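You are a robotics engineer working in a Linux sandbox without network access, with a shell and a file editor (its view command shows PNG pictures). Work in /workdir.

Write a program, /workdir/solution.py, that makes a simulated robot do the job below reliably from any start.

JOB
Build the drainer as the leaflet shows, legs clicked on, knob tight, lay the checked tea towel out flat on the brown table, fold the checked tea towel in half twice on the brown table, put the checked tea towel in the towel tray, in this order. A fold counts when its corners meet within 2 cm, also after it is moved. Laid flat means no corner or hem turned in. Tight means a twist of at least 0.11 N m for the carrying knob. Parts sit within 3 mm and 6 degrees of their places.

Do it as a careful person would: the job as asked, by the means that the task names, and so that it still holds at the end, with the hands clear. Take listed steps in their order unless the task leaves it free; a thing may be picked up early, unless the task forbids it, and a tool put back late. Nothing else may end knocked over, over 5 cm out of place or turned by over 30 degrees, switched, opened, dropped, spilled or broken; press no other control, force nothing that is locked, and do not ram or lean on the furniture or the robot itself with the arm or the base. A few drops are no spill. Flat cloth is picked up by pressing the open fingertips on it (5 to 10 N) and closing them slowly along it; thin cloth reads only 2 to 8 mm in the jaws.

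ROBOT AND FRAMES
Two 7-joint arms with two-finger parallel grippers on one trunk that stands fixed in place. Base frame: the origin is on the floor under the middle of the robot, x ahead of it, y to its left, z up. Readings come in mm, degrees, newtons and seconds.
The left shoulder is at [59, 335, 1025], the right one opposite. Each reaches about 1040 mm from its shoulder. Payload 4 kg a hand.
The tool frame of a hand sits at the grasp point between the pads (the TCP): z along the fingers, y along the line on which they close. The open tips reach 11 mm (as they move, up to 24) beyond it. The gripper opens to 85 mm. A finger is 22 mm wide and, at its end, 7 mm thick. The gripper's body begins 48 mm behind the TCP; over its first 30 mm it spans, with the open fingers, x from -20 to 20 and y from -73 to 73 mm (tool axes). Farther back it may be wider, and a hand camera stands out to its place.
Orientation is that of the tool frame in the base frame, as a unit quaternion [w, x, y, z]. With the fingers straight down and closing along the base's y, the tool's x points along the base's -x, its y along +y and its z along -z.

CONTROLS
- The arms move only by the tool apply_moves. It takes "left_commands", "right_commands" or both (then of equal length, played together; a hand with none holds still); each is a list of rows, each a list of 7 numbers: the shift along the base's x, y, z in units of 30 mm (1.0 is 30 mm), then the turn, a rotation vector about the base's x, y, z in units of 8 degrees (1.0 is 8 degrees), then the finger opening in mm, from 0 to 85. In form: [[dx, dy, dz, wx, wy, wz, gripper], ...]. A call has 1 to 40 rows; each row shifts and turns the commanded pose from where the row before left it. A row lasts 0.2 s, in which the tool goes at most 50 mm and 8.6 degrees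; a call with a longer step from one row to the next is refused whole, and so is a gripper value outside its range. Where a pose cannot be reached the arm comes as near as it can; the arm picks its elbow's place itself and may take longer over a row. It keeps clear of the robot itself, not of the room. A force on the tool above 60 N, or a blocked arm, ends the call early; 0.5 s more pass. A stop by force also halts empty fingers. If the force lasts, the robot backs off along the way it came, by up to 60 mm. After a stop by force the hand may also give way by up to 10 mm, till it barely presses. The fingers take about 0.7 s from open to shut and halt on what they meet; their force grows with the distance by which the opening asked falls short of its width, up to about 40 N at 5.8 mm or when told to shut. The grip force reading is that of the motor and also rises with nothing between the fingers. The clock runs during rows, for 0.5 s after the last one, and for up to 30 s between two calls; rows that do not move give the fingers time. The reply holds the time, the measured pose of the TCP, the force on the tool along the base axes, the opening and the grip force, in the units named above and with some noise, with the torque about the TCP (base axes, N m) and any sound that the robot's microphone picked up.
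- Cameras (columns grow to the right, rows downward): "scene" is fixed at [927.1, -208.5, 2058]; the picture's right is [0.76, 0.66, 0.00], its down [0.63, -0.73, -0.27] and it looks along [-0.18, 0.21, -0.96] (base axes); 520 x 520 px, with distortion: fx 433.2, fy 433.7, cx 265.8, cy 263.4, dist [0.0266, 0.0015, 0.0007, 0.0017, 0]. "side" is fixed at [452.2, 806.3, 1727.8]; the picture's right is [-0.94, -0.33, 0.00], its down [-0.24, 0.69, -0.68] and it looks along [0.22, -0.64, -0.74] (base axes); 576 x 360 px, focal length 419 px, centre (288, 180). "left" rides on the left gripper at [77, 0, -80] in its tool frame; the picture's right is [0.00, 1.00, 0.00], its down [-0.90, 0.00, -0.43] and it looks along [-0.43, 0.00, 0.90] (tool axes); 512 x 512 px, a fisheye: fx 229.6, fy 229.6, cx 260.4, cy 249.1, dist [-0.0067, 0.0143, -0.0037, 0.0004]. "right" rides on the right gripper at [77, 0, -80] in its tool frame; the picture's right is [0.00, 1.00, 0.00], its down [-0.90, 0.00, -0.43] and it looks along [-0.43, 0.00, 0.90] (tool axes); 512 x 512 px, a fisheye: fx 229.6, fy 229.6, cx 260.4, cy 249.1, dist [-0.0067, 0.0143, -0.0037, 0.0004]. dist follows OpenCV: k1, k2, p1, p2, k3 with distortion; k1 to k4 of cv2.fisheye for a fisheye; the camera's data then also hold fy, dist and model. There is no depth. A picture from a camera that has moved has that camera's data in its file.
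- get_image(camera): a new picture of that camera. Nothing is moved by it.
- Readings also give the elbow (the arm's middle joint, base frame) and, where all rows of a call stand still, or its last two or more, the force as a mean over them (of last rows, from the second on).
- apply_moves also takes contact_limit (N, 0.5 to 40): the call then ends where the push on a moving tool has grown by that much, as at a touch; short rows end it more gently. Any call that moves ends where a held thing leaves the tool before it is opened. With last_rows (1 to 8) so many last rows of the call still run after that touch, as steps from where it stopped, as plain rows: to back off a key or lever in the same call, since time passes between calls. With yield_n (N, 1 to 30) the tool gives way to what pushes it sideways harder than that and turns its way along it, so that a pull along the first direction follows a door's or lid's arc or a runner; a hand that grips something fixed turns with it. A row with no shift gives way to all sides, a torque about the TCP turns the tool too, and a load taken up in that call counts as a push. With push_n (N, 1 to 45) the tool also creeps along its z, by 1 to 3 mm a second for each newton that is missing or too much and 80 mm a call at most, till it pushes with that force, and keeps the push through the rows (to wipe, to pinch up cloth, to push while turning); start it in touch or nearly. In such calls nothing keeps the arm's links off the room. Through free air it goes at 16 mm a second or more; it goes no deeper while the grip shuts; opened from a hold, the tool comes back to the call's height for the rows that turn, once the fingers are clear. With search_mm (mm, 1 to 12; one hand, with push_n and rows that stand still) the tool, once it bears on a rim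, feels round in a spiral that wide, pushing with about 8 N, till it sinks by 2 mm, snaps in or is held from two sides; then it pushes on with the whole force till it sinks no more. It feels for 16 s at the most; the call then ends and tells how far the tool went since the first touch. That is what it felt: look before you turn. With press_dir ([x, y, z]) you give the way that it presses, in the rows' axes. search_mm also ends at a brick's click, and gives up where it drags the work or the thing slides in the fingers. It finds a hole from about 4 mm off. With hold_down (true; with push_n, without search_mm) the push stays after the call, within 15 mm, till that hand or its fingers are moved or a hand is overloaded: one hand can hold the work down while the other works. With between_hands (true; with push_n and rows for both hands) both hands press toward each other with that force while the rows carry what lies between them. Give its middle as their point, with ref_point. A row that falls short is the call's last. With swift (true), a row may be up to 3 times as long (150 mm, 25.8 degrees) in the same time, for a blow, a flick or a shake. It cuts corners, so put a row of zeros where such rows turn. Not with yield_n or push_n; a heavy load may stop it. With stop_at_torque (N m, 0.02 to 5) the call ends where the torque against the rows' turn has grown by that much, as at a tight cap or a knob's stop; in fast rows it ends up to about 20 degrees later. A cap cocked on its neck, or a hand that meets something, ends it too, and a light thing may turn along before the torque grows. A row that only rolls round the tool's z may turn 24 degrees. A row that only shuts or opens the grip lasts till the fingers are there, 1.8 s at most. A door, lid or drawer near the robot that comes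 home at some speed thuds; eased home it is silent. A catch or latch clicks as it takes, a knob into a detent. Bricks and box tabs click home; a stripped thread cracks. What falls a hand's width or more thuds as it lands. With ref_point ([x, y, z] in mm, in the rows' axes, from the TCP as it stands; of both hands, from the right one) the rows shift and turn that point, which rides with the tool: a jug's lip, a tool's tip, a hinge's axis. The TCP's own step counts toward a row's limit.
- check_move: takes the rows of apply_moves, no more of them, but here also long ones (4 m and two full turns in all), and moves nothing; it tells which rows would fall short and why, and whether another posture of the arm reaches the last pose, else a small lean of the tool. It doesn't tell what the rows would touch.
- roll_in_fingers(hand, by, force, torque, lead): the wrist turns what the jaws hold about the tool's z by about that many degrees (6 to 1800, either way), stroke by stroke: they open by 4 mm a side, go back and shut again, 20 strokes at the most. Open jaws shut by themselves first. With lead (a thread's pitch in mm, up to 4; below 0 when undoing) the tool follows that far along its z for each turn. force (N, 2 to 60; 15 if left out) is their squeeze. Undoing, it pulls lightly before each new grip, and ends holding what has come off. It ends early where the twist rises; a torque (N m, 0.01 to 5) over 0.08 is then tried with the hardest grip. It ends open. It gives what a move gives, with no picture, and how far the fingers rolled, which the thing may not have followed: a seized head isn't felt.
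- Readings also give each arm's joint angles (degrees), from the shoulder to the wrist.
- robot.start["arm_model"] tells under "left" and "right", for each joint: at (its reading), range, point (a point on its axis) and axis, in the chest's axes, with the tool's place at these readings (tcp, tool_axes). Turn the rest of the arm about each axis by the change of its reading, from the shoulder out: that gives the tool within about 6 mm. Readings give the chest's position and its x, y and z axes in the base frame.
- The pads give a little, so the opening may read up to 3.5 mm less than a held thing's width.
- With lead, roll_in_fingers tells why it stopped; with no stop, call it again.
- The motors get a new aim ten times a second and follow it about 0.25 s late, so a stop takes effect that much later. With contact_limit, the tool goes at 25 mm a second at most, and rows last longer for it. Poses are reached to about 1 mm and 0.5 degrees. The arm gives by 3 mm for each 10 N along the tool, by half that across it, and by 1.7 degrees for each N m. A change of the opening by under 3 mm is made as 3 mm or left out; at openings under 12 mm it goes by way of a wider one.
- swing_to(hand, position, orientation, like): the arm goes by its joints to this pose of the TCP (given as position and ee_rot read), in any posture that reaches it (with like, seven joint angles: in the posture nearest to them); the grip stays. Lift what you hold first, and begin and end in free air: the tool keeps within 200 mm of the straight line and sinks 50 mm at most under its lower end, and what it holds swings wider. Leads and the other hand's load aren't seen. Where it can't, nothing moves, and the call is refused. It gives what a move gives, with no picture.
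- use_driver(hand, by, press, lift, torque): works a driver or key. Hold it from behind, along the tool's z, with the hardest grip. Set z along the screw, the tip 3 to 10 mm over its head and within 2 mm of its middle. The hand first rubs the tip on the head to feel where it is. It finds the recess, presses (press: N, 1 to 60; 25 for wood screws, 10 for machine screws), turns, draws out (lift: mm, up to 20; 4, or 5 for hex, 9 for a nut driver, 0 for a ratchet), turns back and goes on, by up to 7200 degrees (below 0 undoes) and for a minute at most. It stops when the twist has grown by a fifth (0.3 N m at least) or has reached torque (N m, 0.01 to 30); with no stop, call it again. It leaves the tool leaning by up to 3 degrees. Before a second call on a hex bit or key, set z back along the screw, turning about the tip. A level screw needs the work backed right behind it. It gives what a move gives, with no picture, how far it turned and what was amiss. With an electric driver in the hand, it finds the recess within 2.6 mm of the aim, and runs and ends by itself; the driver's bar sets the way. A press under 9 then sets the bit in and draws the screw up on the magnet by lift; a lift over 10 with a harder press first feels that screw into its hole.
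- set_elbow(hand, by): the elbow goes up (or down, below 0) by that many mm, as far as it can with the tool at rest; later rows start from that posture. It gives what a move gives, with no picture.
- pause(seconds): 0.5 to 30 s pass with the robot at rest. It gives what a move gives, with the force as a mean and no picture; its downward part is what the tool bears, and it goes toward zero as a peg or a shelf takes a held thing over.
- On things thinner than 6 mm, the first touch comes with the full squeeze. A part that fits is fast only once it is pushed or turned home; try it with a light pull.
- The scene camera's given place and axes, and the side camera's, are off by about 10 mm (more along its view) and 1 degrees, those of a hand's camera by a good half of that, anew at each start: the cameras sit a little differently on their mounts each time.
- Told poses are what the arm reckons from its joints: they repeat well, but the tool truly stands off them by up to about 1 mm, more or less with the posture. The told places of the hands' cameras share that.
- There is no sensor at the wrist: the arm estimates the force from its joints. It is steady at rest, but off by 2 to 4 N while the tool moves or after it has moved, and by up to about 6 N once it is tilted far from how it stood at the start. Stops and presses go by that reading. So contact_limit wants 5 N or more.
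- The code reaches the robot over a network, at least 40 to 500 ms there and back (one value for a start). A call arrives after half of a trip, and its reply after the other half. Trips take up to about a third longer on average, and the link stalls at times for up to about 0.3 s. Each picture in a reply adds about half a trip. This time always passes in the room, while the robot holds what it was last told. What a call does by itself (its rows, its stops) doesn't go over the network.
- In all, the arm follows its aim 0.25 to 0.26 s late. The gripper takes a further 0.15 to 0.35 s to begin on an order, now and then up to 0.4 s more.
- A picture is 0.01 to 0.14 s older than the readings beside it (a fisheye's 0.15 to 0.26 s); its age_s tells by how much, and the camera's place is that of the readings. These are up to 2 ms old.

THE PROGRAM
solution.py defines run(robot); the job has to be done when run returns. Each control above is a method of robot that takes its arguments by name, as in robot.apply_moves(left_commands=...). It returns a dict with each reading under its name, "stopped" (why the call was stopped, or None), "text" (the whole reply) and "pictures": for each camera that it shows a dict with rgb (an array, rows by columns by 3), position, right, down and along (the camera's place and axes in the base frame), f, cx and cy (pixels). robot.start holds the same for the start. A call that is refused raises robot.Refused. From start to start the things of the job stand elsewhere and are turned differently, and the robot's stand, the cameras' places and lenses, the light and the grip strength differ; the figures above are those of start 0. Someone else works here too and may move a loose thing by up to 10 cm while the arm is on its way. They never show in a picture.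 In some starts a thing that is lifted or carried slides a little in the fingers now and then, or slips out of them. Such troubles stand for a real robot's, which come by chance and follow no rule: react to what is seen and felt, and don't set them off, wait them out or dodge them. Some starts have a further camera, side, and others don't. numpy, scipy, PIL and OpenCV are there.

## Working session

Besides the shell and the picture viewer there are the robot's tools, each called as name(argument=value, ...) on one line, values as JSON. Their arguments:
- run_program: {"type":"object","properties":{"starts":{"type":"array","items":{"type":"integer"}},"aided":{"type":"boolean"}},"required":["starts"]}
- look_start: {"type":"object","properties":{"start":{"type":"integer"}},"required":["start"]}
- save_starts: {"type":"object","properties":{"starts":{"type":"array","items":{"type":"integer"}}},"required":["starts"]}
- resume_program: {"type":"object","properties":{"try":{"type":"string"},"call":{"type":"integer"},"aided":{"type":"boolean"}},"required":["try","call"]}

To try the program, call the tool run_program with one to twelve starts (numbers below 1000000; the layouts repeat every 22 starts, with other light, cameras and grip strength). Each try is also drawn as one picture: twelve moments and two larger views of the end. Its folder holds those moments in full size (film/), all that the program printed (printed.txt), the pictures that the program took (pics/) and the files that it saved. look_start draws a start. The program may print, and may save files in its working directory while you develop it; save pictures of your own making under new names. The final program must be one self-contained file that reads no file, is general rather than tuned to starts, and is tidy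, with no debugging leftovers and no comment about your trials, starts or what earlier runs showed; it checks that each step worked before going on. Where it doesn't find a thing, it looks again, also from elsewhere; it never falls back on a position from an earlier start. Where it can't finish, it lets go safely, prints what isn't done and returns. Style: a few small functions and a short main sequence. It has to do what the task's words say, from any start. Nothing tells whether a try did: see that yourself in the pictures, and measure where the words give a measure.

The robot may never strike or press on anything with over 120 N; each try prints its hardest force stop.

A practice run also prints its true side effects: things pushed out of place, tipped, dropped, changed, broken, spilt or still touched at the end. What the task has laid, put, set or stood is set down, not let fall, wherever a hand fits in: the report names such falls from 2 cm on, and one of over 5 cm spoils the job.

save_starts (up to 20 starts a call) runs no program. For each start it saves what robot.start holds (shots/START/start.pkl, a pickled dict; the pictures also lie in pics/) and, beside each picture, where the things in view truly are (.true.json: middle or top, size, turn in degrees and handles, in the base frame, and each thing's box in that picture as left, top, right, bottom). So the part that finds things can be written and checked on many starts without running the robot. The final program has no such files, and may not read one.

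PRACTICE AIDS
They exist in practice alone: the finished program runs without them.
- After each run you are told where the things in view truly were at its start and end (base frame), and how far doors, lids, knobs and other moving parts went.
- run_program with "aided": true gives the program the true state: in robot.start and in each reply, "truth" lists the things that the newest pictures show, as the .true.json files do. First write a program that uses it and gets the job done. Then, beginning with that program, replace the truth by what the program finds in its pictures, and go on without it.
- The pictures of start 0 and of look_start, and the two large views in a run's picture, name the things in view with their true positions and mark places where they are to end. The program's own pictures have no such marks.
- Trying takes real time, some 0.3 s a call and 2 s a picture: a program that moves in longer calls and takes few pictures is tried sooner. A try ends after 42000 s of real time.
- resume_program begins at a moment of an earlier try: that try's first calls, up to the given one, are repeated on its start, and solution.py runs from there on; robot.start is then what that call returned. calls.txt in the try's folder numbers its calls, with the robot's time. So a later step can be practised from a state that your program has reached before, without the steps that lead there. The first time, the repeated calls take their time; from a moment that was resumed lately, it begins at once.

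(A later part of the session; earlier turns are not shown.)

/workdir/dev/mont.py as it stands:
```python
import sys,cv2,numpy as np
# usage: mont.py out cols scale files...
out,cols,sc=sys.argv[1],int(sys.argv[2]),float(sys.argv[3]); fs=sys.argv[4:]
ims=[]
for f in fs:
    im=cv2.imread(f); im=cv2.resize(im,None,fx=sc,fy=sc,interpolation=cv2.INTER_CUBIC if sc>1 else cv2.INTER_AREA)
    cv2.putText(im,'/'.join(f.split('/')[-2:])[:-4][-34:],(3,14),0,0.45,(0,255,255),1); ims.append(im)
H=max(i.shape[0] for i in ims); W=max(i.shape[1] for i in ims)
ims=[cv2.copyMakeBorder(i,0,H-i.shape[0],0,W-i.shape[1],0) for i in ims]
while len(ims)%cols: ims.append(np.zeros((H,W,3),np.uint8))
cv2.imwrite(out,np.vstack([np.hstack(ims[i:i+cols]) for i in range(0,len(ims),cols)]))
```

run_program(starts=[1,2,3,4,5,6], aided=true)

```text
start 1: the program ran to its end; ended at 25 s after 26 calls; force stops 0; side effects: none; picture: runs/008_start1/film.png
truly, at the start (base frame, mm): drainer base middle [622.0, 393.0, 754.0], turned -91.0 degrees; hole plate middle [807.0, 372.0, 755.0], turned -90.0 degrees; cutlery cup middle [752.0, 180.0, 789.0], turned -85.0 degrees; cutlery cup middle [640.0, 173.0, 789.0], turned -123.0 degrees; cutlery cup middle [665.0, 57.0, 789.0], turned -62.0 degrees; cutlery cup middle [656.0, -100.0, 789.0], turned -93.0 degrees; marker ring middle [584.0, -109.0, 744.0], turned -90.0 degrees; drainer leg middle [557.0, 236.0, 773.0], turned -95.0 degrees; drainer leg middle [523.0, 221.0, 773.0], turned -88.0 degrees; drainer leg middle [634.0, 268.0, 773.0], turned -105.0 degrees; drainer leg middle [660.0, -17.0, 773.0], turned -55.0 degrees; carrying knob middle [597.0, 55.0, 773.0], turned -92.0 degrees; checked tea towel middle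 [820.0, -42.0, 759.0], its own corners [[788.0, -34.0, 741.0], [814.0, -189.0, 741.0], [760.0, 1.0, 767.0], [782.0, 147.0, 746.0]], 17% lying open; brown table top [810.0, -10.0, 740.0], turned -90.0 degrees; towel tray top [695.0, -420.0, 744.0], turned -90.0 degrees
truly, at the end (base frame, mm): drainer base middle [622.0, 393.0, 754.0], turned -91.0 degrees; hole plate middle [807.0, 372.0, 755.0], turned -90.0 degrees; cutlery cup middle [752.0, 180.0, 789.0], turned -85.0 degrees; cutlery cup middle [640.0, 173.0, 789.0], turned -123.0 degrees; cutlery cup middle [665.0, 57.0, 789.0], turned -62.0 degrees; cutlery cup middle [656.0, -100.0, 789.0], turned -93.0 degrees; marker ring middle [584.0, -109.0, 744.0], turned -90.0 degrees; drainer leg middle [557.0, 236.0, 773.0], turned -95.0 degrees; drainer leg middle [523.0, 221.0, 773.0], turned -88.0 degrees; drainer leg middle [634.0, 268.0, 773.0], turned -105.0 degrees; drainer leg middle [660.0, -17.0, 773.0], turned -55.0 degrees; carrying knob middle [597.0, 55.0, 773.0], turned -92.0 degrees; checked tea towel middle [820.0, -54.0, 758.0], its own corners [[787.0, -44.0, 741.0], [822.0, -203.0, 744.0], [758.0, -16.0, 768.0], [779.0, 137.0, 746.0]], 17% lying open; brown table top [810.0, -10.0, 740.0], turned -90.0 degrees; towel tray top [695.0, -420.0, 744.0], turned -90.0 degrees
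wall 1798417756.5297792
touch [ 805.80202993 -173.62185029  760.02940209] t 9.2 [806.5, -173.6, 769.5] [  0.1 -25.2   9.6] F [2.1, 1.9, 1.8] T [-0.16, 0.23, -0.1] w 39.9 0.6 | stopped in row 8 (right hand): the force on the tool changed by as much as  []
pinch t 14.2 [807.6, -170.6, 769.9] [  0.6 -25.7   9.8] F [-0.4, 4.5, 7.0] T [-0.15, -0.1, -0.1] w 0.0 35.3 |  []
lift t 16.9 [803.7, -176.3, 903.2] [ -0.3 -24.4   9.9] F [1.2, 2.2, -1.7] T [-0.16, 0.11, -0.21] w 0.0 35.9 |  []
     {'name': 'checked tea towel', 'centre': [820.0, -54.0, 758.0], 'corners': [[779.0, 137.0, 746.0], [775.0, -172.0, 753.0], [848.0, -187.0, 753.0], [873.0, 84.0, 747.0]], 'top_z': 790.0, 'own_corners': [[787.0, -44.0, 741.0], [822.0, -203.0, 744.0], [758.0, -16.0, 768.0], [779.0, 137.0, 746.0]], 'lies_open': 0.17}
lift t 20.4 [780.8, -200.0, 1300.5] [ -0.1 -60.2  10. ] F [1.3, 3.4, -0.3] T [-0.15, 0.2, -0.35] w 0.0 35.0 |  []
     {'name': 'checked tea towel', 'centre': [820.0, -54.0, 758.0], 'corners': [[779.0, 137.0, 746.0], [775.0, -172.0, 753.0], [848.0, -187.0, 753.0], [873.0, 84.0, 747.0]], 'top_z': 790.0, 'own_corners': [[787.0, -44.0, 741.0], [822.0, -203.0, 744.0], [758.0, -16.0, 768.0], [779.0, 137.0, 746.0]], 'lies_open': 0.17}
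     {'name': 'checked tea towel', 'centre': [820.0, -54.0, 758.0], 'corners': [[779.0, 137.0, 746.0], [775.0, -172.0, 753.0], [848.0, -187.0, 753.0], [873.0, 84.0, 747.0]], 'top_z': 790.0, 'own_corners': [[787.0, -44.0, 741.0], [822.0, -203.0, 744.0], [758.0, -16.0, 768.0], [779.0, 137.0, 746.0]], 'lies_open': 0.17}
wall 1798417934.3039217

start 2: the program ran to its end; ended at 58 s after 26 calls; force stops 0; side effects: red towel is still touched; picture: runs/008_start2/film.png
truly, at the start (base frame, mm): drainer base middle [617.0, 394.0, 754.0], turned -93.0 degrees; hole plate middle [809.0, 345.0, 755.0], turned -97.0 degrees; cutlery cup middle [647.0, 204.0, 789.0], turned -64.0 degrees; cutlery cup middle [723.0, 116.0, 789.0], turned -85.0 degrees; cutlery cup middle [641.0, 85.0, 789.0], turned -87.0 degrees; cutlery cup middle [682.0, -132.0, 789.0], turned -86.0 degrees; marker ring middle [535.0, 45.0, 744.0], turned -74.0 degrees; drainer leg middle [534.0, 238.0, 773.0], turned -78.0 degrees; drainer leg middle [579.0, 164.0, 773.0], turned -55.0 degrees; drainer leg middle [536.0, 123.0, 773.0], turned -66.0 degrees; drainer leg middle [609.0, -37.0, 773.0], turned -59.0 degrees; carrying knob middle [651.0, 14.0, 773.0], turned -84.0 degrees; checked tea towel middle [820.0, -42.0, 759.0], its own corners [[788.0, -34.0, 741.0], [814.0, -189.0, 741.0], [760.0, 1.0, 767.0], [782.0, 147.0, 746.0]], 17% lying open; brown table top [810.0, -10.0, 740.0], turned -90.0 degrees; towel tray top [695.0, -420.0, 744.0], turned -90.0 degrees; towel tray middle [695.0, -420.0, 755.0], turned -90.0 degrees
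truly, at the end (base frame, mm): drainer base middle [617.0, 394.0, 754.0], turned -93.0 degrees; hole plate middle [809.0, 345.0, 755.0], turned -97.0 degrees; cutlery cup middle [647.0, 204.0, 789.0], turned -64.0 degrees; cutlery cup middle [723.0, 116.0, 789.0], turned -85.0 degrees; cutlery cup middle [641.0, 85.0, 789.0], turned -87.0 degrees; cutlery cup middle [682.0, -131.0, 789.0], turned -87.0 degrees; marker ring middle [535.0, 45.0, 744.0], turned -74.0 degrees; drainer leg middle [534.0, 238.0, 773.0], turned -78.0 degrees; drainer leg middle [536.0, 123.0, 773.0], turned -66.0 degrees; drainer leg middle [609.0, -37.0, 773.0], turned -59.0 degrees; carrying knob middle [651.0, 14.0, 773.0], turned -84.0 degrees; checked tea towel middle [818.0, -193.0, 1074.0], its own corners [[768.0, -146.0, 819.0], [852.0, -219.0, 1047.0], [794.0, -215.0, 1180.0], [857.0, -143.0, 870.0]], 8% lying open; brown table top [810.0, -10.0, 740.0], turned -90.0 degrees; towel tray top [695.0, -420.0, 744.0], turned -90.0 degrees
wall 1798417755.9267137
touch [ 810.97838455 -102.41733457  760.02940209] t 9.6 [812.5, -103.4, 797.2] [ -0.1 -23.3  15.1] F [1.7, 1.8, 0.4] T [-0.36, 0.35, -0.16] w 39.9 0.0 | stopped in row 3 (right hand): the force on the tool changed by as much as  []
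pinch t 46.6 [812.1, -103.8, 795.8] [  0.  -22.8  14.9] F [3.5, 0.0, 7.6] T [-0.42, 1.18, 0.11] w 2.3 4.3 |  []
lift t 49.2 [811.8, -101.7, 905.5] [ -0.2 -25.8  15.3] F [0.8, -0.5, 0.3] T [-0.22, 0.22, 0.11] w 2.3 4.2 |  []
     {'name': 'checked tea towel', 'centre': [822.0, -42.0, 776.0], 'corners': [[782.0, 147.0, 747.0], [757.0, -139.0, 745.0], [840.0, -180.0, 753.0], [875.0, 93.0, 746.0]], 'top_z': 900.0, 'own_corners': [[788.0, -34.0, 741.0], [813.0, -190.0, 741.0], [774.0, -95.0, 782.0], [782.0, 147.0, 747.0]], 'lies_open': 0.16}
lift t 53.2 [779.6, -199.0, 1300.8] [ -0.3 -59.9  10.3] F [-1.0, 2.2, 0.0] T [-0.34, -0.01, -0.2] w 2.3 4.3 |  []
     {'name': 'checked tea towel', 'centre': [819.0, -195.0, 1075.0], 'corners': [[816.0, -109.0, 1206.0], [741.0, -178.0, 950.0], [820.0, -267.0, 1016.0], [875.0, -182.0, 1057.0]], 'top_z': 1308.0, 'own_corners': [[771.0, -152.0, 819.0], [854.0, -220.0, 1048.0], [795.0, -216.0, 1180.0], [858.0, -142.0, 870.0]], 'lies_open': 0.08}
     {'name': 'checked tea towel', 'centre': [817.0, -193.0, 1074.0], 'corners': [[816.0, -109.0, 1206.0], [739.0, -173.0, 950.0], [817.0, -264.0, 1015.0], [874.0, -181.0, 1056.0]], 'top_z': 1308.0, 'own_corners': [[768.0, -145.0, 820.0], [852.0, -218.0, 1047.0], [794.0, -215.0, 1180.0], [857.0, -143.0, 870.0]], 'lies_open': 0.08}
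wall 1798418313.2278912

start 3: the program ran to its end; ended at 23 s after 26 calls; force stops 0; side effects: none; picture: runs/008_start3/film.png
truly, at the start (base frame, mm): drainer base middle [618.0, 369.0, 754.0], turned -92.0 degrees; hole plate middle [809.0, 372.0, 755.0], turned -88.0 degrees; cutlery cup middle [679.0, 214.0, 789.0], turned -74.0 degrees; cutlery cup middle [707.0, 41.0, 789.0], turned -75.0 degrees; cutlery cup middle [699.0, -43.0, 789.0], turned -92.0 degrees; cutlery cup middle [705.0, -135.0, 789.0], turned -71.0 degrees; marker ring middle [557.0, -126.0, 744.0], turned -111.0 degrees; drainer leg middle [543.0, 226.0, 773.0], turned -117.0 degrees; drainer leg middle [592.0, 142.0, 773.0], turned -73.0 degrees; drainer leg middle [561.0, 179.0, 773.0], turned -89.0 degrees; drainer leg middle [678.0, 121.0, 773.0], turned -54.0 degrees; carrying knob middle [559.0, 5.0, 773.0], turned -57.0 degrees; checked tea towel middle [820.0, -42.0, 759.0], its own corners [[788.0, -34.0, 741.0], [814.0, -189.0, 741.0], [760.0, 1.0, 767.0], [782.0, 147.0, 746.0]], 17% lying open; brown table top [810.0, -10.0, 740.0], turned -90.0 degrees; towel tray top [695.0, -420.0, 744.0], turned -90.0 degrees; towel tray middle [695.0, -420.0, 755.0], turned -90.0 degrees
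truly, at the end (base frame, mm): drainer base middle [618.0, 369.0, 754.0], turned -92.0 degrees; hole plate middle [809.0, 372.0, 755.0], turned -88.0 degrees; cutlery cup middle [679.0, 214.0, 789.0], turned -74.0 degrees; cutlery cup middle [707.0, 41.0, 789.0], turned -75.0 degrees; cutlery cup middle [699.0, -43.0, 789.0], turned -92.0 degrees; cutlery cup middle [705.0, -135.0, 789.0], turned -71.0 degrees; marker ring middle [557.0, -126.0, 744.0], turned -111.0 degrees; drainer leg middle [543.0, 226.0, 773.0], turned -117.0 degrees; drainer leg middle [592.0, 142.0, 773.0], turned -73.0 degrees; drainer leg middle [561.0, 179.0, 773.0], turned -89.0 degrees; drainer leg middle [678.0, 121.0, 773.0], turned -54.0 degrees; carrying knob middle [559.0, 5.0, 773.0], turned -57.0 degrees; checked tea towel middle [820.0, -55.0, 758.0], its own corners [[787.0, -45.0, 741.0], [822.0, -204.0, 743.0], [758.0, -17.0, 767.0], [779.0, 136.0, 746.0]], 17% lying open; brown table top [810.0, -10.0, 740.0], turned -90.0 degrees; towel tray top [695.0, -420.0, 744.0], turned -90.0 degrees
wall 1798417755.9153671
touch [ 805.80202993 -173.62185029  760.02940209] t 10.0 [806.2, -173.0, 770.0] [  0.  -24.8  10. ] F [1.8, -1.9, 3.0] T [0.31, 0.35, 0.11] w 40.3 0.1 | stopped in row 8 (right hand): the force on the tool changed by as much as  []
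pinch t 13.2 [806.4, -171.1, 770.1] [ -0.  -25.    9.6] F [-0.6, 0.0, 6.0] T [0.21, 0.11, -0.07] w 0.0 30.8 |  []
lift t 15.8 [804.7, -176.4, 903.0] [ -0.3 -24.7  10.3] F [1.7, -0.9, -1.8] T [0.18, 0.13, -0.1] w 0.0 30.6 |  []
     {'name': 'checked tea towel', 'centre': [820.0, -55.0, 758.0], 'corners': [[779.0, 136.0, 746.0], [774.0, -172.0, 755.0], [847.0, -188.0, 753.0], [873.0, 83.0, 747.0]], 'top_z': 790.0, 'own_corners': [[787.0, -45.0, 741.0], [822.0, -204.0, 743.0], [758.0, -17.0, 767.0], [779.0, 136.0, 746.0]], 'lies_open': 0.17}
lift t 19.2 [780.8, -199.3, 1298.8] [ -0.1 -60.   10.2] F [-0.7, -0.7, 0.9] T [0.11, 0.02, -0.18] w 0.0 30.2 |  []
     {'name': 'checked tea towel', 'centre': [820.0, -55.0, 758.0], 'corners': [[779.0, 136.0, 746.0], [774.0, -172.0, 755.0], [847.0, -188.0, 753.0], [873.0, 83.0, 747.0]], 'top_z': 790.0, 'own_corners': [[787.0, -45.0, 741.0], [822.0, -204.0, 743.0], [758.0, -17.0, 767.0], [779.0, 136.0, 746.0]], 'lies_open': 0.17}
     {'name': 'checked tea towel', 'centre': [820.0, -55.0, 758.0], 'corners': [[779.0, 136.0, 746.0], [774.0, -172.0, 755.0], [847.0, -188.0, 753.0], [873.0, 83.0, 747.0]], 'top_z': 790.0, 'own_corners': [[787.0, -45.0, 741.0], [822.0, -204.0, 743.0], [758.0, -17.0, 767.0], [779.0, 136.0, 746.0]], 'lies_open': 0.17}
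wall 1798417919.8823588

start 4: the program ran to its end; ended at 46 s after 26 calls; force stops 0; side effects: red towel is still touched; picture: runs/008_start4/film.png
truly, at the start (base frame, mm): drainer base middle [598.0, 336.0, 754.0], turned -90.0 degrees; hole plate middle [797.0, 402.0, 755.0], turned -88.0 degrees; cutlery cup middle [763.0, 250.0, 789.0], turned -99.0 degrees; cutlery cup middle [677.0, 112.0, 789.0], turned -67.0 degrees; cutlery cup middle [673.0, 24.0, 789.0], turned -90.0 degrees; cutlery cup middle [709.0, -93.0, 789.0], turned -66.0 degrees; marker ring middle [581.0, -117.0, 744.0], turned -93.0 degrees; drainer leg middle [555.0, 217.0, 773.0], turned -117.0 degrees; drainer leg middle [653.0, 184.0, 773.0], turned -104.0 degrees; drainer leg middle [583.0, 142.0, 773.0], turned -100.0 degrees; drainer leg middle [571.0, -7.0, 773.0], turned -70.0 degrees; carrying knob middle [596.0, 56.0, 773.0], turned -94.0 degrees; checked tea towel middle [820.0, -42.0, 759.0], its own corners [[788.0, -34.0, 741.0], [814.0, -189.0, 741.0], [760.0, 1.0, 767.0], [782.0, 147.0, 746.0]], 17% lying open; brown table top [810.0, -10.0, 740.0], turned -90.0 degrees; towel tray top [695.0, -420.0, 744.0], turned -90.0 degrees; towel tray middle [695.0, -420.0, 755.0], turned -90.0 degrees
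truly, at the end (base frame, mm): drainer base middle [598.0, 336.0, 754.0], turned -90.0 degrees; hole plate middle [797.0, 402.0, 755.0], turned -88.0 degrees; cutlery cup middle [763.0, 250.0, 789.0], turned -99.0 degrees; cutlery cup middle [677.0, 112.0, 789.0], turned -67.0 degrees; cutlery cup middle [673.0, 24.0, 789.0], turned -90.0 degrees; cutlery cup middle [707.0, -93.0, 789.0], turned -65.0 degrees; marker ring middle [581.0, -117.0, 744.0], turned -93.0 degrees; drainer leg middle [653.0, 184.0, 773.0], turned -104.0 degrees; drainer leg middle [583.0, 142.0, 773.0], turned -100.0 degrees; drainer leg middle [571.0, -7.0, 773.0], turned -70.0 degrees; carrying knob middle [596.0, 56.0, 773.0], turned -94.0 degrees; checked tea towel middle [813.0, -192.0, 1079.0], its own corners [[878.0, -217.0, 803.0], [805.0, -231.0, 1002.0], [777.0, -179.0, 1193.0], [854.0, -174.0, 918.0]], 8% lying open; brown table top [810.0, -10.0, 740.0], turned -90.0 degrees; towel tray top [695.0, -420.0, 744.0], turned -90.0 degrees
wall 1798417756.2512896
touch [841.2847147  -62.33525366 755.62782206] t 8.4 [840.9, -62.5, 802.1] [  0.1 -27.1  15.2] F [-0.2, -0.1, 3.5] T [-0.02, 0.33, 0.16] w 60.4 0.1 | stopped in row 3 (right hand): the force on the tool changed by as much as  []
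pinch t 36.3 [841.4, -63.0, 800.3] [  0.1 -26.6  15.4] F [0.8, 0.5, 8.6] T [-0.26, 1.11, 0.13] w 2.0 43.0 |  []
lift t 39.7 [841.6, -61.5, 897.6] [  0.4 -30.8  14.7] F [0.8, 1.5, 0.1] T [-0.02, 0.12, 0.06] w 2.0 43.1 |  []
     {'name': 'checked tea towel', 'centre': [827.0, -39.0, 776.0], 'corners': [[781.0, 148.0, 746.0], [760.0, -140.0, 746.0], [849.0, -173.0, 753.0], [913.0, 67.0, 758.0]], 'top_z': 899.0, 'own_corners': [[787.0, -34.0, 741.0], [824.0, -186.0, 741.0], [792.0, -44.0, 804.0], [781.0, 148.0, 746.0]], 'lies_open': 0.18}
lift t 42.7 [779.1, -199.9, 1299.7] [ -0.2 -60.1   9.9] F [0.6, -0.1, -0.8] T [0.34, 0.24, 0.14] w 2.0 42.6 |  []
     {'name': 'checked tea towel', 'centre': [815.0, -199.0, 1080.0], 'corners': [[803.0, -130.0, 922.0], [715.0, -206.0, 1247.0], [855.0, -260.0, 1021.0], [903.0, -196.0, 831.0]], 'top_z': 1311.0, 'own_corners': [[894.0, -215.0, 810.0], [816.0, -244.0, 1004.0], [777.0, -178.0, 1194.0], [858.0, -180.0, 919.0]], 'lies_open': 0.08}
     {'name': 'checked tea towel', 'centre': [814.0, -192.0, 1079.0], 'corners': [[774.0, -127.0, 921.0], [719.0, -215.0, 1237.0], [858.0, -249.0, 1021.0], [885.0, -193.0, 822.0]], 'top_z': 1311.0, 'own_corners': [[882.0, -215.0, 803.0], [806.0, -232.0, 1002.0], [777.0, -179.0, 1193.0], [856.0, -173.0, 918.0]], 'lies_open': 0.08}
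wall 1798418231.9608364

start 5: the program ran to its end; ended at 24 s after 26 calls; force stops 0; side effects: red towel is still touched; picture: runs/008_start5/film.png
truly, at the start (base frame, mm): drainer base middle [610.0, 387.0, 754.0], turned -101.0 degrees; hole plate middle [807.0, 385.0, 755.0], turned -93.0 degrees; cutlery cup middle [712.0, 79.0, 789.0], turned -99.0 degrees; cutlery cup middle [621.0, 170.0, 789.0], turned -109.0 degrees; cutlery cup middle [616.0, 25.0, 789.0], turned -99.0 degrees; cutlery cup middle [714.0, -106.0, 789.0], turned -122.0 degrees; marker ring middle [601.0, -87.0, 744.0], turned -73.0 degrees; drainer leg middle [677.0, 246.0, 773.0], turned -55.0 degrees; drainer leg middle [545.0, 202.0, 773.0], turned -123.0 degrees; drainer leg middle [544.0, 149.0, 773.0], turned -107.0 degrees; drainer leg middle [524.0, 70.0, 773.0], turned -101.0 degrees; carrying knob middle [541.0, 10.0, 773.0], turned -81.0 degrees; checked tea towel middle [820.0, -42.0, 759.0], its own corners [[788.0, -34.0, 741.0], [814.0, -189.0, 741.0], [760.0, 1.0, 767.0], [782.0, 147.0, 746.0]], 17% lying open; brown table top [810.0, -10.0, 740.0], turned -90.0 degrees; towel tray top [695.0, -420.0, 744.0], turned -90.0 degrees; towel tray middle [695.0, -420.0, 755.0], turned -90.0 degrees
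truly, at the end (base frame, mm): drainer base middle [610.0, 387.0, 754.0], turned -101.0 degrees; hole plate middle [807.0, 385.0, 755.0], turned -93.0 degrees; cutlery cup middle [712.0, 79.0, 789.0], turned -99.0 degrees; cutlery cup middle [621.0, 170.0, 789.0], turned -109.0 degrees; cutlery cup middle [616.0, 25.0, 789.0], turned -99.0 degrees; cutlery cup middle [706.0, -108.0, 789.0], turned -122.0 degrees; marker ring middle [601.0, -87.0, 744.0], turned -73.0 degrees; drainer leg middle [677.0, 246.0, 773.0], turned -55.0 degrees; drainer leg middle [545.0, 202.0, 773.0], turned -123.0 degrees; drainer leg middle [544.0, 149.0, 773.0], turned -107.0 degrees; drainer leg middle [524.0, 70.0, 773.0], turned -101.0 degrees; carrying knob middle [541.0, 10.0, 773.0], turned -81.0 degrees; checked tea towel middle [823.0, -185.0, 1100.0], its own corners [[772.0, -157.0, 855.0], [795.0, -187.0, 1186.0], [812.0, -174.0, 1176.0], [813.0, -130.0, 848.0]], 9% lying open; brown table top [810.0, -10.0, 740.0], turned -90.0 degrees; towel tray top [695.0, -420.0, 744.0], turned -90.0 degrees
wall 1798417755.9197242
touch [ 795.50960317 -151.2031982   749.96938566] t 8.8 [796.7, -151.0, 758.3] [  0.3 -25.3  14.9] F [0.9, -1.0, 3.2] T [0.22, 0.19, 0.16] w 85.3 0.7 | stopped in row 8 (right hand): the force on the tool changed by as much as  []
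pinch t 14.0 [797.5, -150.1, 769.8] [  0.3 -25.4  14.7] F [1.7, -0.9, 8.4] T [0.33, 0.2, 0.16] w 4.8 40.5 |  []
lift t 16.5 [793.7, -152.2, 893.2] [ -0.1 -24.4  15.1] F [-0.4, 0.2, -0.1] T [-0.04, -0.05, -0.04] w 4.3 40.2 |  []
     {'name': 'checked tea towel', 'centre': [817.0, -65.0, 784.0], 'corners': [[855.0, 80.0, 745.0], [760.0, 121.0, 745.0], [794.0, -177.0, 741.0], [846.0, -190.0, 746.0]], 'top_z': 910.0, 'own_corners': [[789.0, -58.0, 741.0], [788.0, -144.0, 763.0], [787.0, -135.0, 757.0], [760.0, 121.0, 745.0]], 'lies_open': 0.15}
lift t 20.1 [779.9, -198.5, 1300.0] [ -0.5 -60.2  10.5] F [1.2, -0.7, 1.5] T [0.03, 0.16, 0.3] w 4.3 40.9 |  []
     {'name': 'checked tea towel', 'centre': [825.0, -182.0, 1101.0], 'corners': [[812.0, -107.0, 896.0], [735.0, -185.0, 1142.0], [847.0, -256.0, 1105.0], [915.0, -202.0, 885.0]], 'top_z': 1327.0, 'own_corners': [[775.0, -153.0, 856.0], [796.0, -186.0, 1186.0], [813.0, -173.0, 1176.0], [821.0, -114.0, 850.0]], 'lies_open': 0.1}
     {'name': 'checked tea towel', 'centre': [823.0, -185.0, 1100.0], 'corners': [[799.0, -122.0, 909.0], [731.0, -185.0, 1144.0], [846.0, -258.0, 1106.0], [910.0, -192.0, 881.0]], 'top_z': 1327.0, 'own_corners': [[771.0, -158.0, 855.0], [795.0, -188.0, 1186.0], [812.0, -174.0, 1176.0], [813.0, -130.0, 848.0]], 'lies_open': 0.09}
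wall 1798417999.4448602

start 6: the program ran to its end; ended at 25 s after 26 calls; force stops 0; side effects: red towel is still touched; picture: runs/008_start6/film.png
truly, at the start (base frame, mm): drainer base middle [621.0, 420.0, 754.0], turned -91.0 degrees; hole plate middle [811.0, 383.0, 755.0], turned -96.0 degrees; cutlery cup middle [623.0, 234.0, 789.0], turned -100.0 degrees; cutlery cup middle [720.0, 96.0, 789.0], turned -86.0 degrees; cutlery cup middle [659.0, 21.0, 789.0], turned -87.0 degrees; cutlery cup middle [656.0, -65.0, 789.0], turned -70.0 degrees; marker ring middle [648.0, -171.0, 744.0], turned -124.0 degrees; drainer leg middle [552.0, 275.0, 773.0], turned -107.0 degrees; drainer leg middle [624.0, 291.0, 773.0], turned -117.0 degrees; drainer leg middle [557.0, 232.0, 773.0], turned -80.0 degrees; drainer leg middle [616.0, 141.0, 773.0], turned -104.0 degrees; carrying knob middle [623.0, 81.0, 773.0], turned -96.0 degrees; checked tea towel middle [820.0, -42.0, 759.0], its own corners [[788.0, -34.0, 741.0], [814.0, -189.0, 741.0], [760.0, 1.0, 767.0], [782.0, 147.0, 746.0]], 17% lying open; brown table top [810.0, -10.0, 740.0], turned -90.0 degrees; towel tray top [695.0, -420.0, 744.0], turned -90.0 degrees; towel tray middle [695.0, -420.0, 755.0], turned -90.0 degrees
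truly, at the end (base frame, mm): drainer base middle [621.0, 420.0, 754.0], turned -91.0 degrees; hole plate middle [811.0, 383.0, 755.0], turned -96.0 degrees; cutlery cup middle [623.0, 234.0, 789.0], turned -100.0 degrees; cutlery cup middle [720.0, 96.0, 789.0], turned -86.0 degrees; cutlery cup middle [659.0, 21.0, 789.0], turned -87.0 degrees; cutlery cup middle [656.0, -65.0, 789.0], turned -70.0 degrees; marker ring middle [648.0, -171.0, 744.0], turned -124.0 degrees; drainer leg middle [552.0, 275.0, 773.0], turned -107.0 degrees; drainer leg middle [624.0, 291.0, 773.0], turned -117.0 degrees; drainer leg middle [557.0, 232.0, 773.0], turned -80.0 degrees; drainer leg middle [616.0, 141.0, 773.0], turned -104.0 degrees; carrying knob middle [623.0, 81.0, 773.0], turned -96.0 degrees; checked tea towel middle [781.0, -202.0, 1083.0], its own corners [[693.0, -249.0, 877.0], [823.0, -236.0, 1078.0], [740.0, -183.0, 1133.0], [733.0, -149.0, 851.0]], 9% lying open; brown table top [810.0, -10.0, 740.0], turned -90.0 degrees; towel tray top [695.0, -420.0, 744.0], turned -90.0 degrees
wall 1798417756.7130525
touch [ 848.78452791 -133.00517669  760.11103438] t 9.3 [849.4, -133.0, 768.1] [ -0.  -30.3  15.1] F [-0.8, 0.2, 1.9] T [-0.18, -0.23, 0.31] w 30.4 0.2 | stopped in row 9 (right hand): the force on the tool changed by as much as  []
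pinch t 13.7 [849.8, -132.1, 767.1] [  0.2 -30.7  15. ] F [1.6, -0.2, 4.9] T [-0.03, -0.19, 0.44] w 1.9 26.3 |  []
lift t 16.5 [847.9, -133.8, 904.9] [ -0.3 -29.4  14.8] F [0.0, -0.3, -0.3] T [-0.14, -0.06, 0.32] w 1.9 26.6 |  []
     {'name': 'checked tea towel', 'centre': [825.0, -68.0, 781.0], 'corners': [[787.0, 129.0, 747.0], [752.0, -164.0, 753.0], [829.0, -215.0, 755.0], [880.0, 70.0, 746.0]], 'top_z': 899.0, 'own_corners': [[784.0, -49.0, 741.0], [802.0, -217.0, 741.0], [797.0, -26.0, 790.0], [787.0, 129.0, 747.0]], 'lies_open': 0.18}
lift t 20.1 [779.5, -200.5, 1300.5] [  0.  -59.9  10. ] F [-2.4, -0.2, 1.2] T [-0.37, -0.01, 0.65] w 1.9 25.9 |  []
     {'name': 'checked tea towel', 'centre': [781.0, -200.0, 1084.0], 'corners': [[774.0, -127.0, 984.0], [696.0, -251.0, 876.0], [739.0, -278.0, 932.0], [866.0, -193.0, 1143.0]], 'top_z': 1290.0, 'own_corners': [[696.0, -251.0, 876.0], [823.0, -233.0, 1077.0], [739.0, -182.0, 1133.0], [728.0, -148.0, 852.0]], 'lies_open': 0.08}
     {'name': 'checked tea towel', 'centre': [781.0, -202.0, 1083.0], 'corners': [[776.0, -128.0, 984.0], [692.0, -248.0, 877.0], [731.0, -278.0, 933.0], [866.0, -196.0, 1143.0]], 'top_z': 1290.0, 'own_corners': [[692.0, -248.0, 877.0], [822.0, -236.0, 1078.0], [740.0, -182.0, 1133.0], [732.0, -149.0, 852.0]], 'lies_open': 0.08}
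wall 1798417994.2585206
```

```bash
cd /workdir; for R in $(ls -d runs/* | tail -6); do echo $R; cut -c1-330 $R/printed.txt; done
```

```text
runs/008_start1
wall 1798417756.5297792
touch [ 805.80202993 -173.62185029  760.02940209] t 9.2 [806.5, -173.6, 769.5] [  0.1 -25.2   9.6] F [2.1, 1.9, 1.8] T [-0.16, 0.23, -0.1] w 39.9 0.6 | stopped in row 8 (right hand): the force on the tool changed by as much as  []
pinch t 14.2 [807.6, -170.6, 769.9] [  0.6 -25.7   9.8] F [-0.4, 4.5, 7.0] T [-0.15, -0.1, -0.1] w 0.0 35.3 |  []
lift t 16.9 [803.7, -176.3, 903.2] [ -0.3 -24.4   9.9] F [1.2, 2.2, -1.7] T [-0.16, 0.11, -0.21] w 0.0 35.9 |  []
     {'name': 'checked tea towel', 'centre': [820.0, -54.0, 758.0], 'corners': [[779.0, 137.0, 746.0], [775.0, -172.0, 753.0], [848.0, -187.0, 753.0], [873.0, 84.0, 747.0]], 'top_z': 790.0, 'own_corners': [[787.0, -44.0, 741.0], [822.0, -203.0, 744.0], [758.0, -16.0, 768.0], [779.0, 137.0, 746.0]], 'lies_open': 0.17}
lift t 20.4 [780.8, -200.0, 1300.5] [ -0.1 -60.2  10. ] F [1.3, 3.4, -0.3] T [-0.15, 0.2, -0.35] w 0.0 35.0 |  []
     {'name': 'checked tea towel', 'centre': [820.0, -54.0, 758.0], 'corners': [[779.0, 137.0, 746.0], [775.0, -172.0, 753.0], [848.0, -187.0, 753.0], [873.0, 84.0, 747.0]], 'top_z': 790.0, 'own_corners': [[787.0, -44.0, 741.0], [822.0, -203.0, 744.0], [758.0, -16.0, 768.0], [779.0, 137.0, 746.0]], 'lies_open': 0.17}
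     {'name': 'checked tea towel', 'centre': [820.0, -54.0, 758.0], 'corners': [[779.0, 137.0, 746.0], [775.0, -172.0, 753.0], [848.0, -187.0, 753.0], [873.0, 84.0, 747.0]], 'top_z': 790.0, 'own_corners': [[787.0, -44.0, 741.0], [822.0, -203.0, 744.0], [758.0, -16.0, 768.0], [779.0, 137.0, 746.0]], 'lies_open': 0.17}
wall 1798417934.3039217
runs/008_start2
wall 1798417755.9267137
touch [ 810.97838455 -102.41733457  760.02940209] t 9.6 [812.5, -103.4, 797.2] [ -0.1 -23.3  15.1] F [1.7, 1.8, 0.4] T [-0.36, 0.35, -0.16] w 39.9 0.0 | stopped in row 3 (right hand): the force on the tool changed by as much as  []
pinch t 46.6 [812.1, -103.8, 795.8] [  0.  -22.8  14.9] F [3.5, 0.0, 7.6] T [-0.42, 1.18, 0.11] w 2.3 4.3 |  []
lift t 49.2 [811.8, -101.7, 905.5] [ -0.2 -25.8  15.3] F [0.8, -0.5, 0.3] T [-0.22, 0.22, 0.11] w 2.3 4.2 |  []
     {'name': 'checked tea towel', 'centre': [822.0, -42.0, 776.0], 'corners': [[782.0, 147.0, 747.0], [757.0, -139.0, 745.0], [840.0, -180.0, 753.0], [875.0, 93.0, 746.0]], 'top_z': 900.0, 'own_corners': [[788.0, -34.0, 741.0], [813.0, -190.0, 741.0], [774.0, -95.0, 782.0], [782.0, 147.0, 747.0]], 'lies_open': 0.16}
lift t 53.2 [779.6, -199.0, 1300.8] [ -0.3 -59.9  10.3] F [-1.0, 2.2, 0.0] T [-0.34, -0.01, -0.2] w 2.3 4.3 |  []
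     {'name': 'checked tea towel', 'centre': [819.0, -195.0, 1075.0], 'corners': [[816.0, -109.0, 1206.0], [741.0, -178.0, 950.0], [820.0, -267.0, 1016.0], [875.0, -182.0, 1057.0]], 'top_z': 1308.0, 'own_corners': [[771.0, -152.0, 819.0], [854.0, -220.0, 1048.0], [795.0, -216.0, 1180.0], [858.0, -142.0, 870.0]], 'lies_open': 0.0
     {'name': 'checked tea towel', 'centre': [817.0, -193.0, 1074.0], 'corners': [[816.0, -109.0, 1206.0], [739.0, -173.0, 950.0], [817.0, -264.0, 1015.0], [874.0, -181.0, 1056.0]], 'top_z': 1308.0, 'own_corners': [[768.0, -145.0, 820.0], [852.0, -218.0, 1047.0], [794.0, -215.0, 1180.0], [857.0, -143.0, 870.0]], 'lies_open': 0.0
wall 1798418313.2278912
runs/008_start3
wall 1798417755.9153671
touch [ 805.80202993 -173.62185029  760.02940209] t 10.0 [806.2, -173.0, 770.0] [  0.  -24.8  10. ] F [1.8, -1.9, 3.0] T [0.31, 0.35, 0.11] w 40.3 0.1 | stopped in row 8 (right hand): the force on the tool changed by as much as  []
pinch t 13.2 [806.4, -171.1, 770.1] [ -0.  -25.    9.6] F [-0.6, 0.0, 6.0] T [0.21, 0.11, -0.07] w 0.0 30.8 |  []
lift t 15.8 [804.7, -176.4, 903.0] [ -0.3 -24.7  10.3] F [1.7, -0.9, -1.8] T [0.18, 0.13, -0.1] w 0.0 30.6 |  []
     {'name': 'checked tea towel', 'centre': [820.0, -55.0, 758.0], 'corners': [[779.0, 136.0, 746.0], [774.0, -172.0, 755.0], [847.0, -188.0, 753.0], [873.0, 83.0, 747.0]], 'top_z': 790.0, 'own_corners': [[787.0, -45.0, 741.0], [822.0, -204.0, 743.0], [758.0, -17.0, 767.0], [779.0, 136.0, 746.0]], 'lies_open': 0.17}
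lift t 19.2 [780.8, -199.3, 1298.8] [ -0.1 -60.   10.2] F [-0.7, -0.7, 0.9] T [0.11, 0.02, -0.18] w 0.0 30.2 |  []
     {'name': 'checked tea towel', 'centre': [820.0, -55.0, 758.0], 'corners': [[779.0, 136.0, 746.0], [774.0, -172.0, 755.0], [847.0, -188.0, 753.0], [873.0, 83.0, 747.0]], 'top_z': 790.0, 'own_corners': [[787.0, -45.0, 741.0], [822.0, -204.0, 743.0], [758.0, -17.0, 767.0], [779.0, 136.0, 746.0]], 'lies_open': 0.17}
     {'name': 'checked tea towel', 'centre': [820.0, -55.0, 758.0], 'corners': [[779.0, 136.0, 746.0], [774.0, -172.0, 755.0], [847.0, -188.0, 753.0], [873.0, 83.0, 747.0]], 'top_z': 790.0, 'own_corners': [[787.0, -45.0, 741.0], [822.0, -204.0, 743.0], [758.0, -17.0, 767.0], [779.0, 136.0, 746.0]], 'lies_open': 0.17}
wall 1798417919.8823588
runs/008_start4
wall 1798417756.2512896
touch [841.2847147  -62.33525366 755.62782206] t 8.4 [840.9, -62.5, 802.1] [  0.1 -27.1  15.2] F [-0.2, -0.1, 3.5] T [-0.02, 0.33, 0.16] w 60.4 0.1 | stopped in row 3 (right hand): the force on the tool changed by as much as  []
pinch t 36.3 [841.4, -63.0, 800.3] [  0.1 -26.6  15.4] F [0.8, 0.5, 8.6] T [-0.26, 1.11, 0.13] w 2.0 43.0 |  []
lift t 39.7 [841.6, -61.5, 897.6] [  0.4 -30.8  14.7] F [0.8, 1.5, 0.1] T [-0.02, 0.12, 0.06] w 2.0 43.1 |  []
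     {'name': 'checked tea towel', 'centre': [827.0, -39.0, 776.0], 'corners': [[781.0, 148.0, 746.0], [760.0, -140.0, 746.0], [849.0, -173.0, 753.0], [913.0, 67.0, 758.0]], 'top_z': 899.0, 'own_corners': [[787.0, -34.0, 741.0], [824.0, -186.0, 741.0], [792.0, -44.0, 804.0], [781.0, 148.0, 746.0]], 'lies_open': 0.18}
lift t 42.7 [779.1, -199.9, 1299.7] [ -0.2 -60.1   9.9] F [0.6, -0.1, -0.8] T [0.34, 0.24, 0.14] w 2.0 42.6 |  []
     {'name': 'checked tea towel', 'centre': [815.0, -199.0, 1080.0], 'corners': [[803.0, -130.0, 922.0], [715.0, -206.0, 1247.0], [855.0, -260.0, 1021.0], [903.0, -196.0, 831.0]], 'top_z': 1311.0, 'own_corners': [[894.0, -215.0, 810.0], [816.0, -244.0, 1004.0], [777.0, -178.0, 1194.0], [858.0, -180.0, 919.0]], 'lies_open': 0.08
     {'name': 'checked tea towel', 'centre': [814.0, -192.0, 1079.0], 'corners': [[774.0, -127.0, 921.0], [719.0, -215.0, 1237.0], [858.0, -249.0, 1021.0], [885.0, -193.0, 822.0]], 'top_z': 1311.0, 'own_corners': [[882.0, -215.0, 803.0], [806.0, -232.0, 1002.0], [777.0, -179.0, 1193.0], [856.0, -173.0, 918.0]], 'lies_open': 0.08
wall 1798418231.9608364
runs/008_start5
wall 1798417755.9197242
touch [ 795.50960317 -151.2031982   749.96938566] t 8.8 [796.7, -151.0, 758.3] [  0.3 -25.3  14.9] F [0.9, -1.0, 3.2] T [0.22, 0.19, 0.16] w 85.3 0.7 | stopped in row 8 (right hand): the force on the tool changed by as much as  []
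pinch t 14.0 [797.5, -150.1, 769.8] [  0.3 -25.4  14.7] F [1.7, -0.9, 8.4] T [0.33, 0.2, 0.16] w 4.8 40.5 |  []
lift t 16.5 [793.7, -152.2, 893.2] [ -0.1 -24.4  15.1] F [-0.4, 0.2, -0.1] T [-0.04, -0.05, -0.04] w 4.3 40.2 |  []
     {'name': 'checked tea towel', 'centre': [817.0, -65.0, 784.0], 'corners': [[855.0, 80.0, 745.0], [760.0, 121.0, 745.0], [794.0, -177.0, 741.0], [846.0, -190.0, 746.0]], 'top_z': 910.0, 'own_corners': [[789.0, -58.0, 741.0], [788.0, -144.0, 763.0], [787.0, -135.0, 757.0], [760.0, 121.0, 745.0]], 'lies_open': 0.15}
lift t 20.1 [779.9, -198.5, 1300.0] [ -0.5 -60.2  10.5] F [1.2, -0.7, 1.5] T [0.03, 0.16, 0.3] w 4.3 40.9 |  []
     {'name': 'checked tea towel', 'centre': [825.0, -182.0, 1101.0], 'corners': [[812.0, -107.0, 896.0], [735.0, -185.0, 1142.0], [847.0, -256.0, 1105.0], [915.0, -202.0, 885.0]], 'top_z': 1327.0, 'own_corners': [[775.0, -153.0, 856.0], [796.0, -186.0, 1186.0], [813.0, -173.0, 1176.0], [821.0, -114.0, 850.0]], 'lies_open': 0.1}
     {'name': 'checked tea towel', 'centre': [823.0, -185.0, 1100.0], 'corners': [[799.0, -122.0, 909.0], [731.0, -185.0, 1144.0], [846.0, -258.0, 1106.0], [910.0, -192.0, 881.0]], 'top_z': 1327.0, 'own_corners': [[771.0, -158.0, 855.0], [795.0, -188.0, 1186.0], [812.0, -174.0, 1176.0], [813.0, -130.0, 848.0]], 'lies_open': 0.09
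wall 1798417999.4448602
runs/008_start6
wall 1798417756.7130525
touch [ 848.78452791 -133.00517669  760.11103438] t 9.3 [849.4, -133.0, 768.1] [ -0.  -30.3  15.1] F [-0.8, 0.2, 1.9] T [-0.18, -0.23, 0.31] w 30.4 0.2 | stopped in row 9 (right hand): the force on the tool changed by as much as  []
pinch t 13.7 [849.8, -132.1, 767.1] [  0.2 -30.7  15. ] F [1.6, -0.2, 4.9] T [-0.03, -0.19, 0.44] w 1.9 26.3 |  []
lift t 16.5 [847.9, -133.8, 904.9] [ -0.3 -29.4  14.8] F [0.0, -0.3, -0.3] T [-0.14, -0.06, 0.32] w 1.9 26.6 |  []
     {'name': 'checked tea towel', 'centre': [825.0, -68.0, 781.0], 'corners': [[787.0, 129.0, 747.0], [752.0, -164.0, 753.0], [829.0, -215.0, 755.0], [880.0, 70.0, 746.0]], 'top_z': 899.0, 'own_corners': [[784.0, -49.0, 741.0], [802.0, -217.0, 741.0], [797.0, -26.0, 790.0], [787.0, 129.0, 747.0]], 'lies_open': 0.18}
lift t 20.1 [779.5, -200.5, 1300.5] [  0.  -59.9  10. ] F [-2.4, -0.2, 1.2] T [-0.37, -0.01, 0.65] w 1.9 25.9 |  []
     {'name': 'checked tea towel', 'centre': [781.0, -200.0, 1084.0], 'corners': [[774.0, -127.0, 984.0], [696.0, -251.0, 876.0], [739.0, -278.0, 932.0], [866.0, -193.0, 1143.0]], 'top_z': 1290.0, 'own_corners': [[696.0, -251.0, 876.0], [823.0, -233.0, 1077.0], [739.0, -182.0, 1133.0], [728.0, -148.0, 852.0]], 'lies_open': 0.08}
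     {'name': 'checked tea towel', 'centre': [781.0, -202.0, 1083.0], 'corners': [[776.0, -128.0, 984.0], [692.0, -248.0, 877.0], [731.0, -278.0, 933.0], [866.0, -196.0, 1143.0]], 'top_z': 1290.0, 'own_corners': [[692.0, -248.0, 877.0], [822.0, -236.0, 1078.0], [740.0, -182.0, 1133.0], [732.0, -149.0, 852.0]], 'lies_open': 0.08}
wall 1798417994.2585206
```

```bash
cd /workdir; python3 dev/mont.py v/a.png 4 0.9 runs/008_start1/{t1,t2,t3,t4}.png runs/008_start6/{t2,t3,t4,t5}.png runs/008_start{2,4,5,6}/t6.png; ls runs/008_start2/film;  python3 dev/mont.py v/b.png 2 1.5 runs/008_start{2,6}/s6.png runs/008_start2/film/0[45]*
```

```text
00_0s.png
01_6s.png
02_6s.png
03_47s.png
04_50s.png
05_50s.png
06_54s.png
07_54s.png
08_58s.png
09_58s.png
10_58s.png
11_58s.png
```

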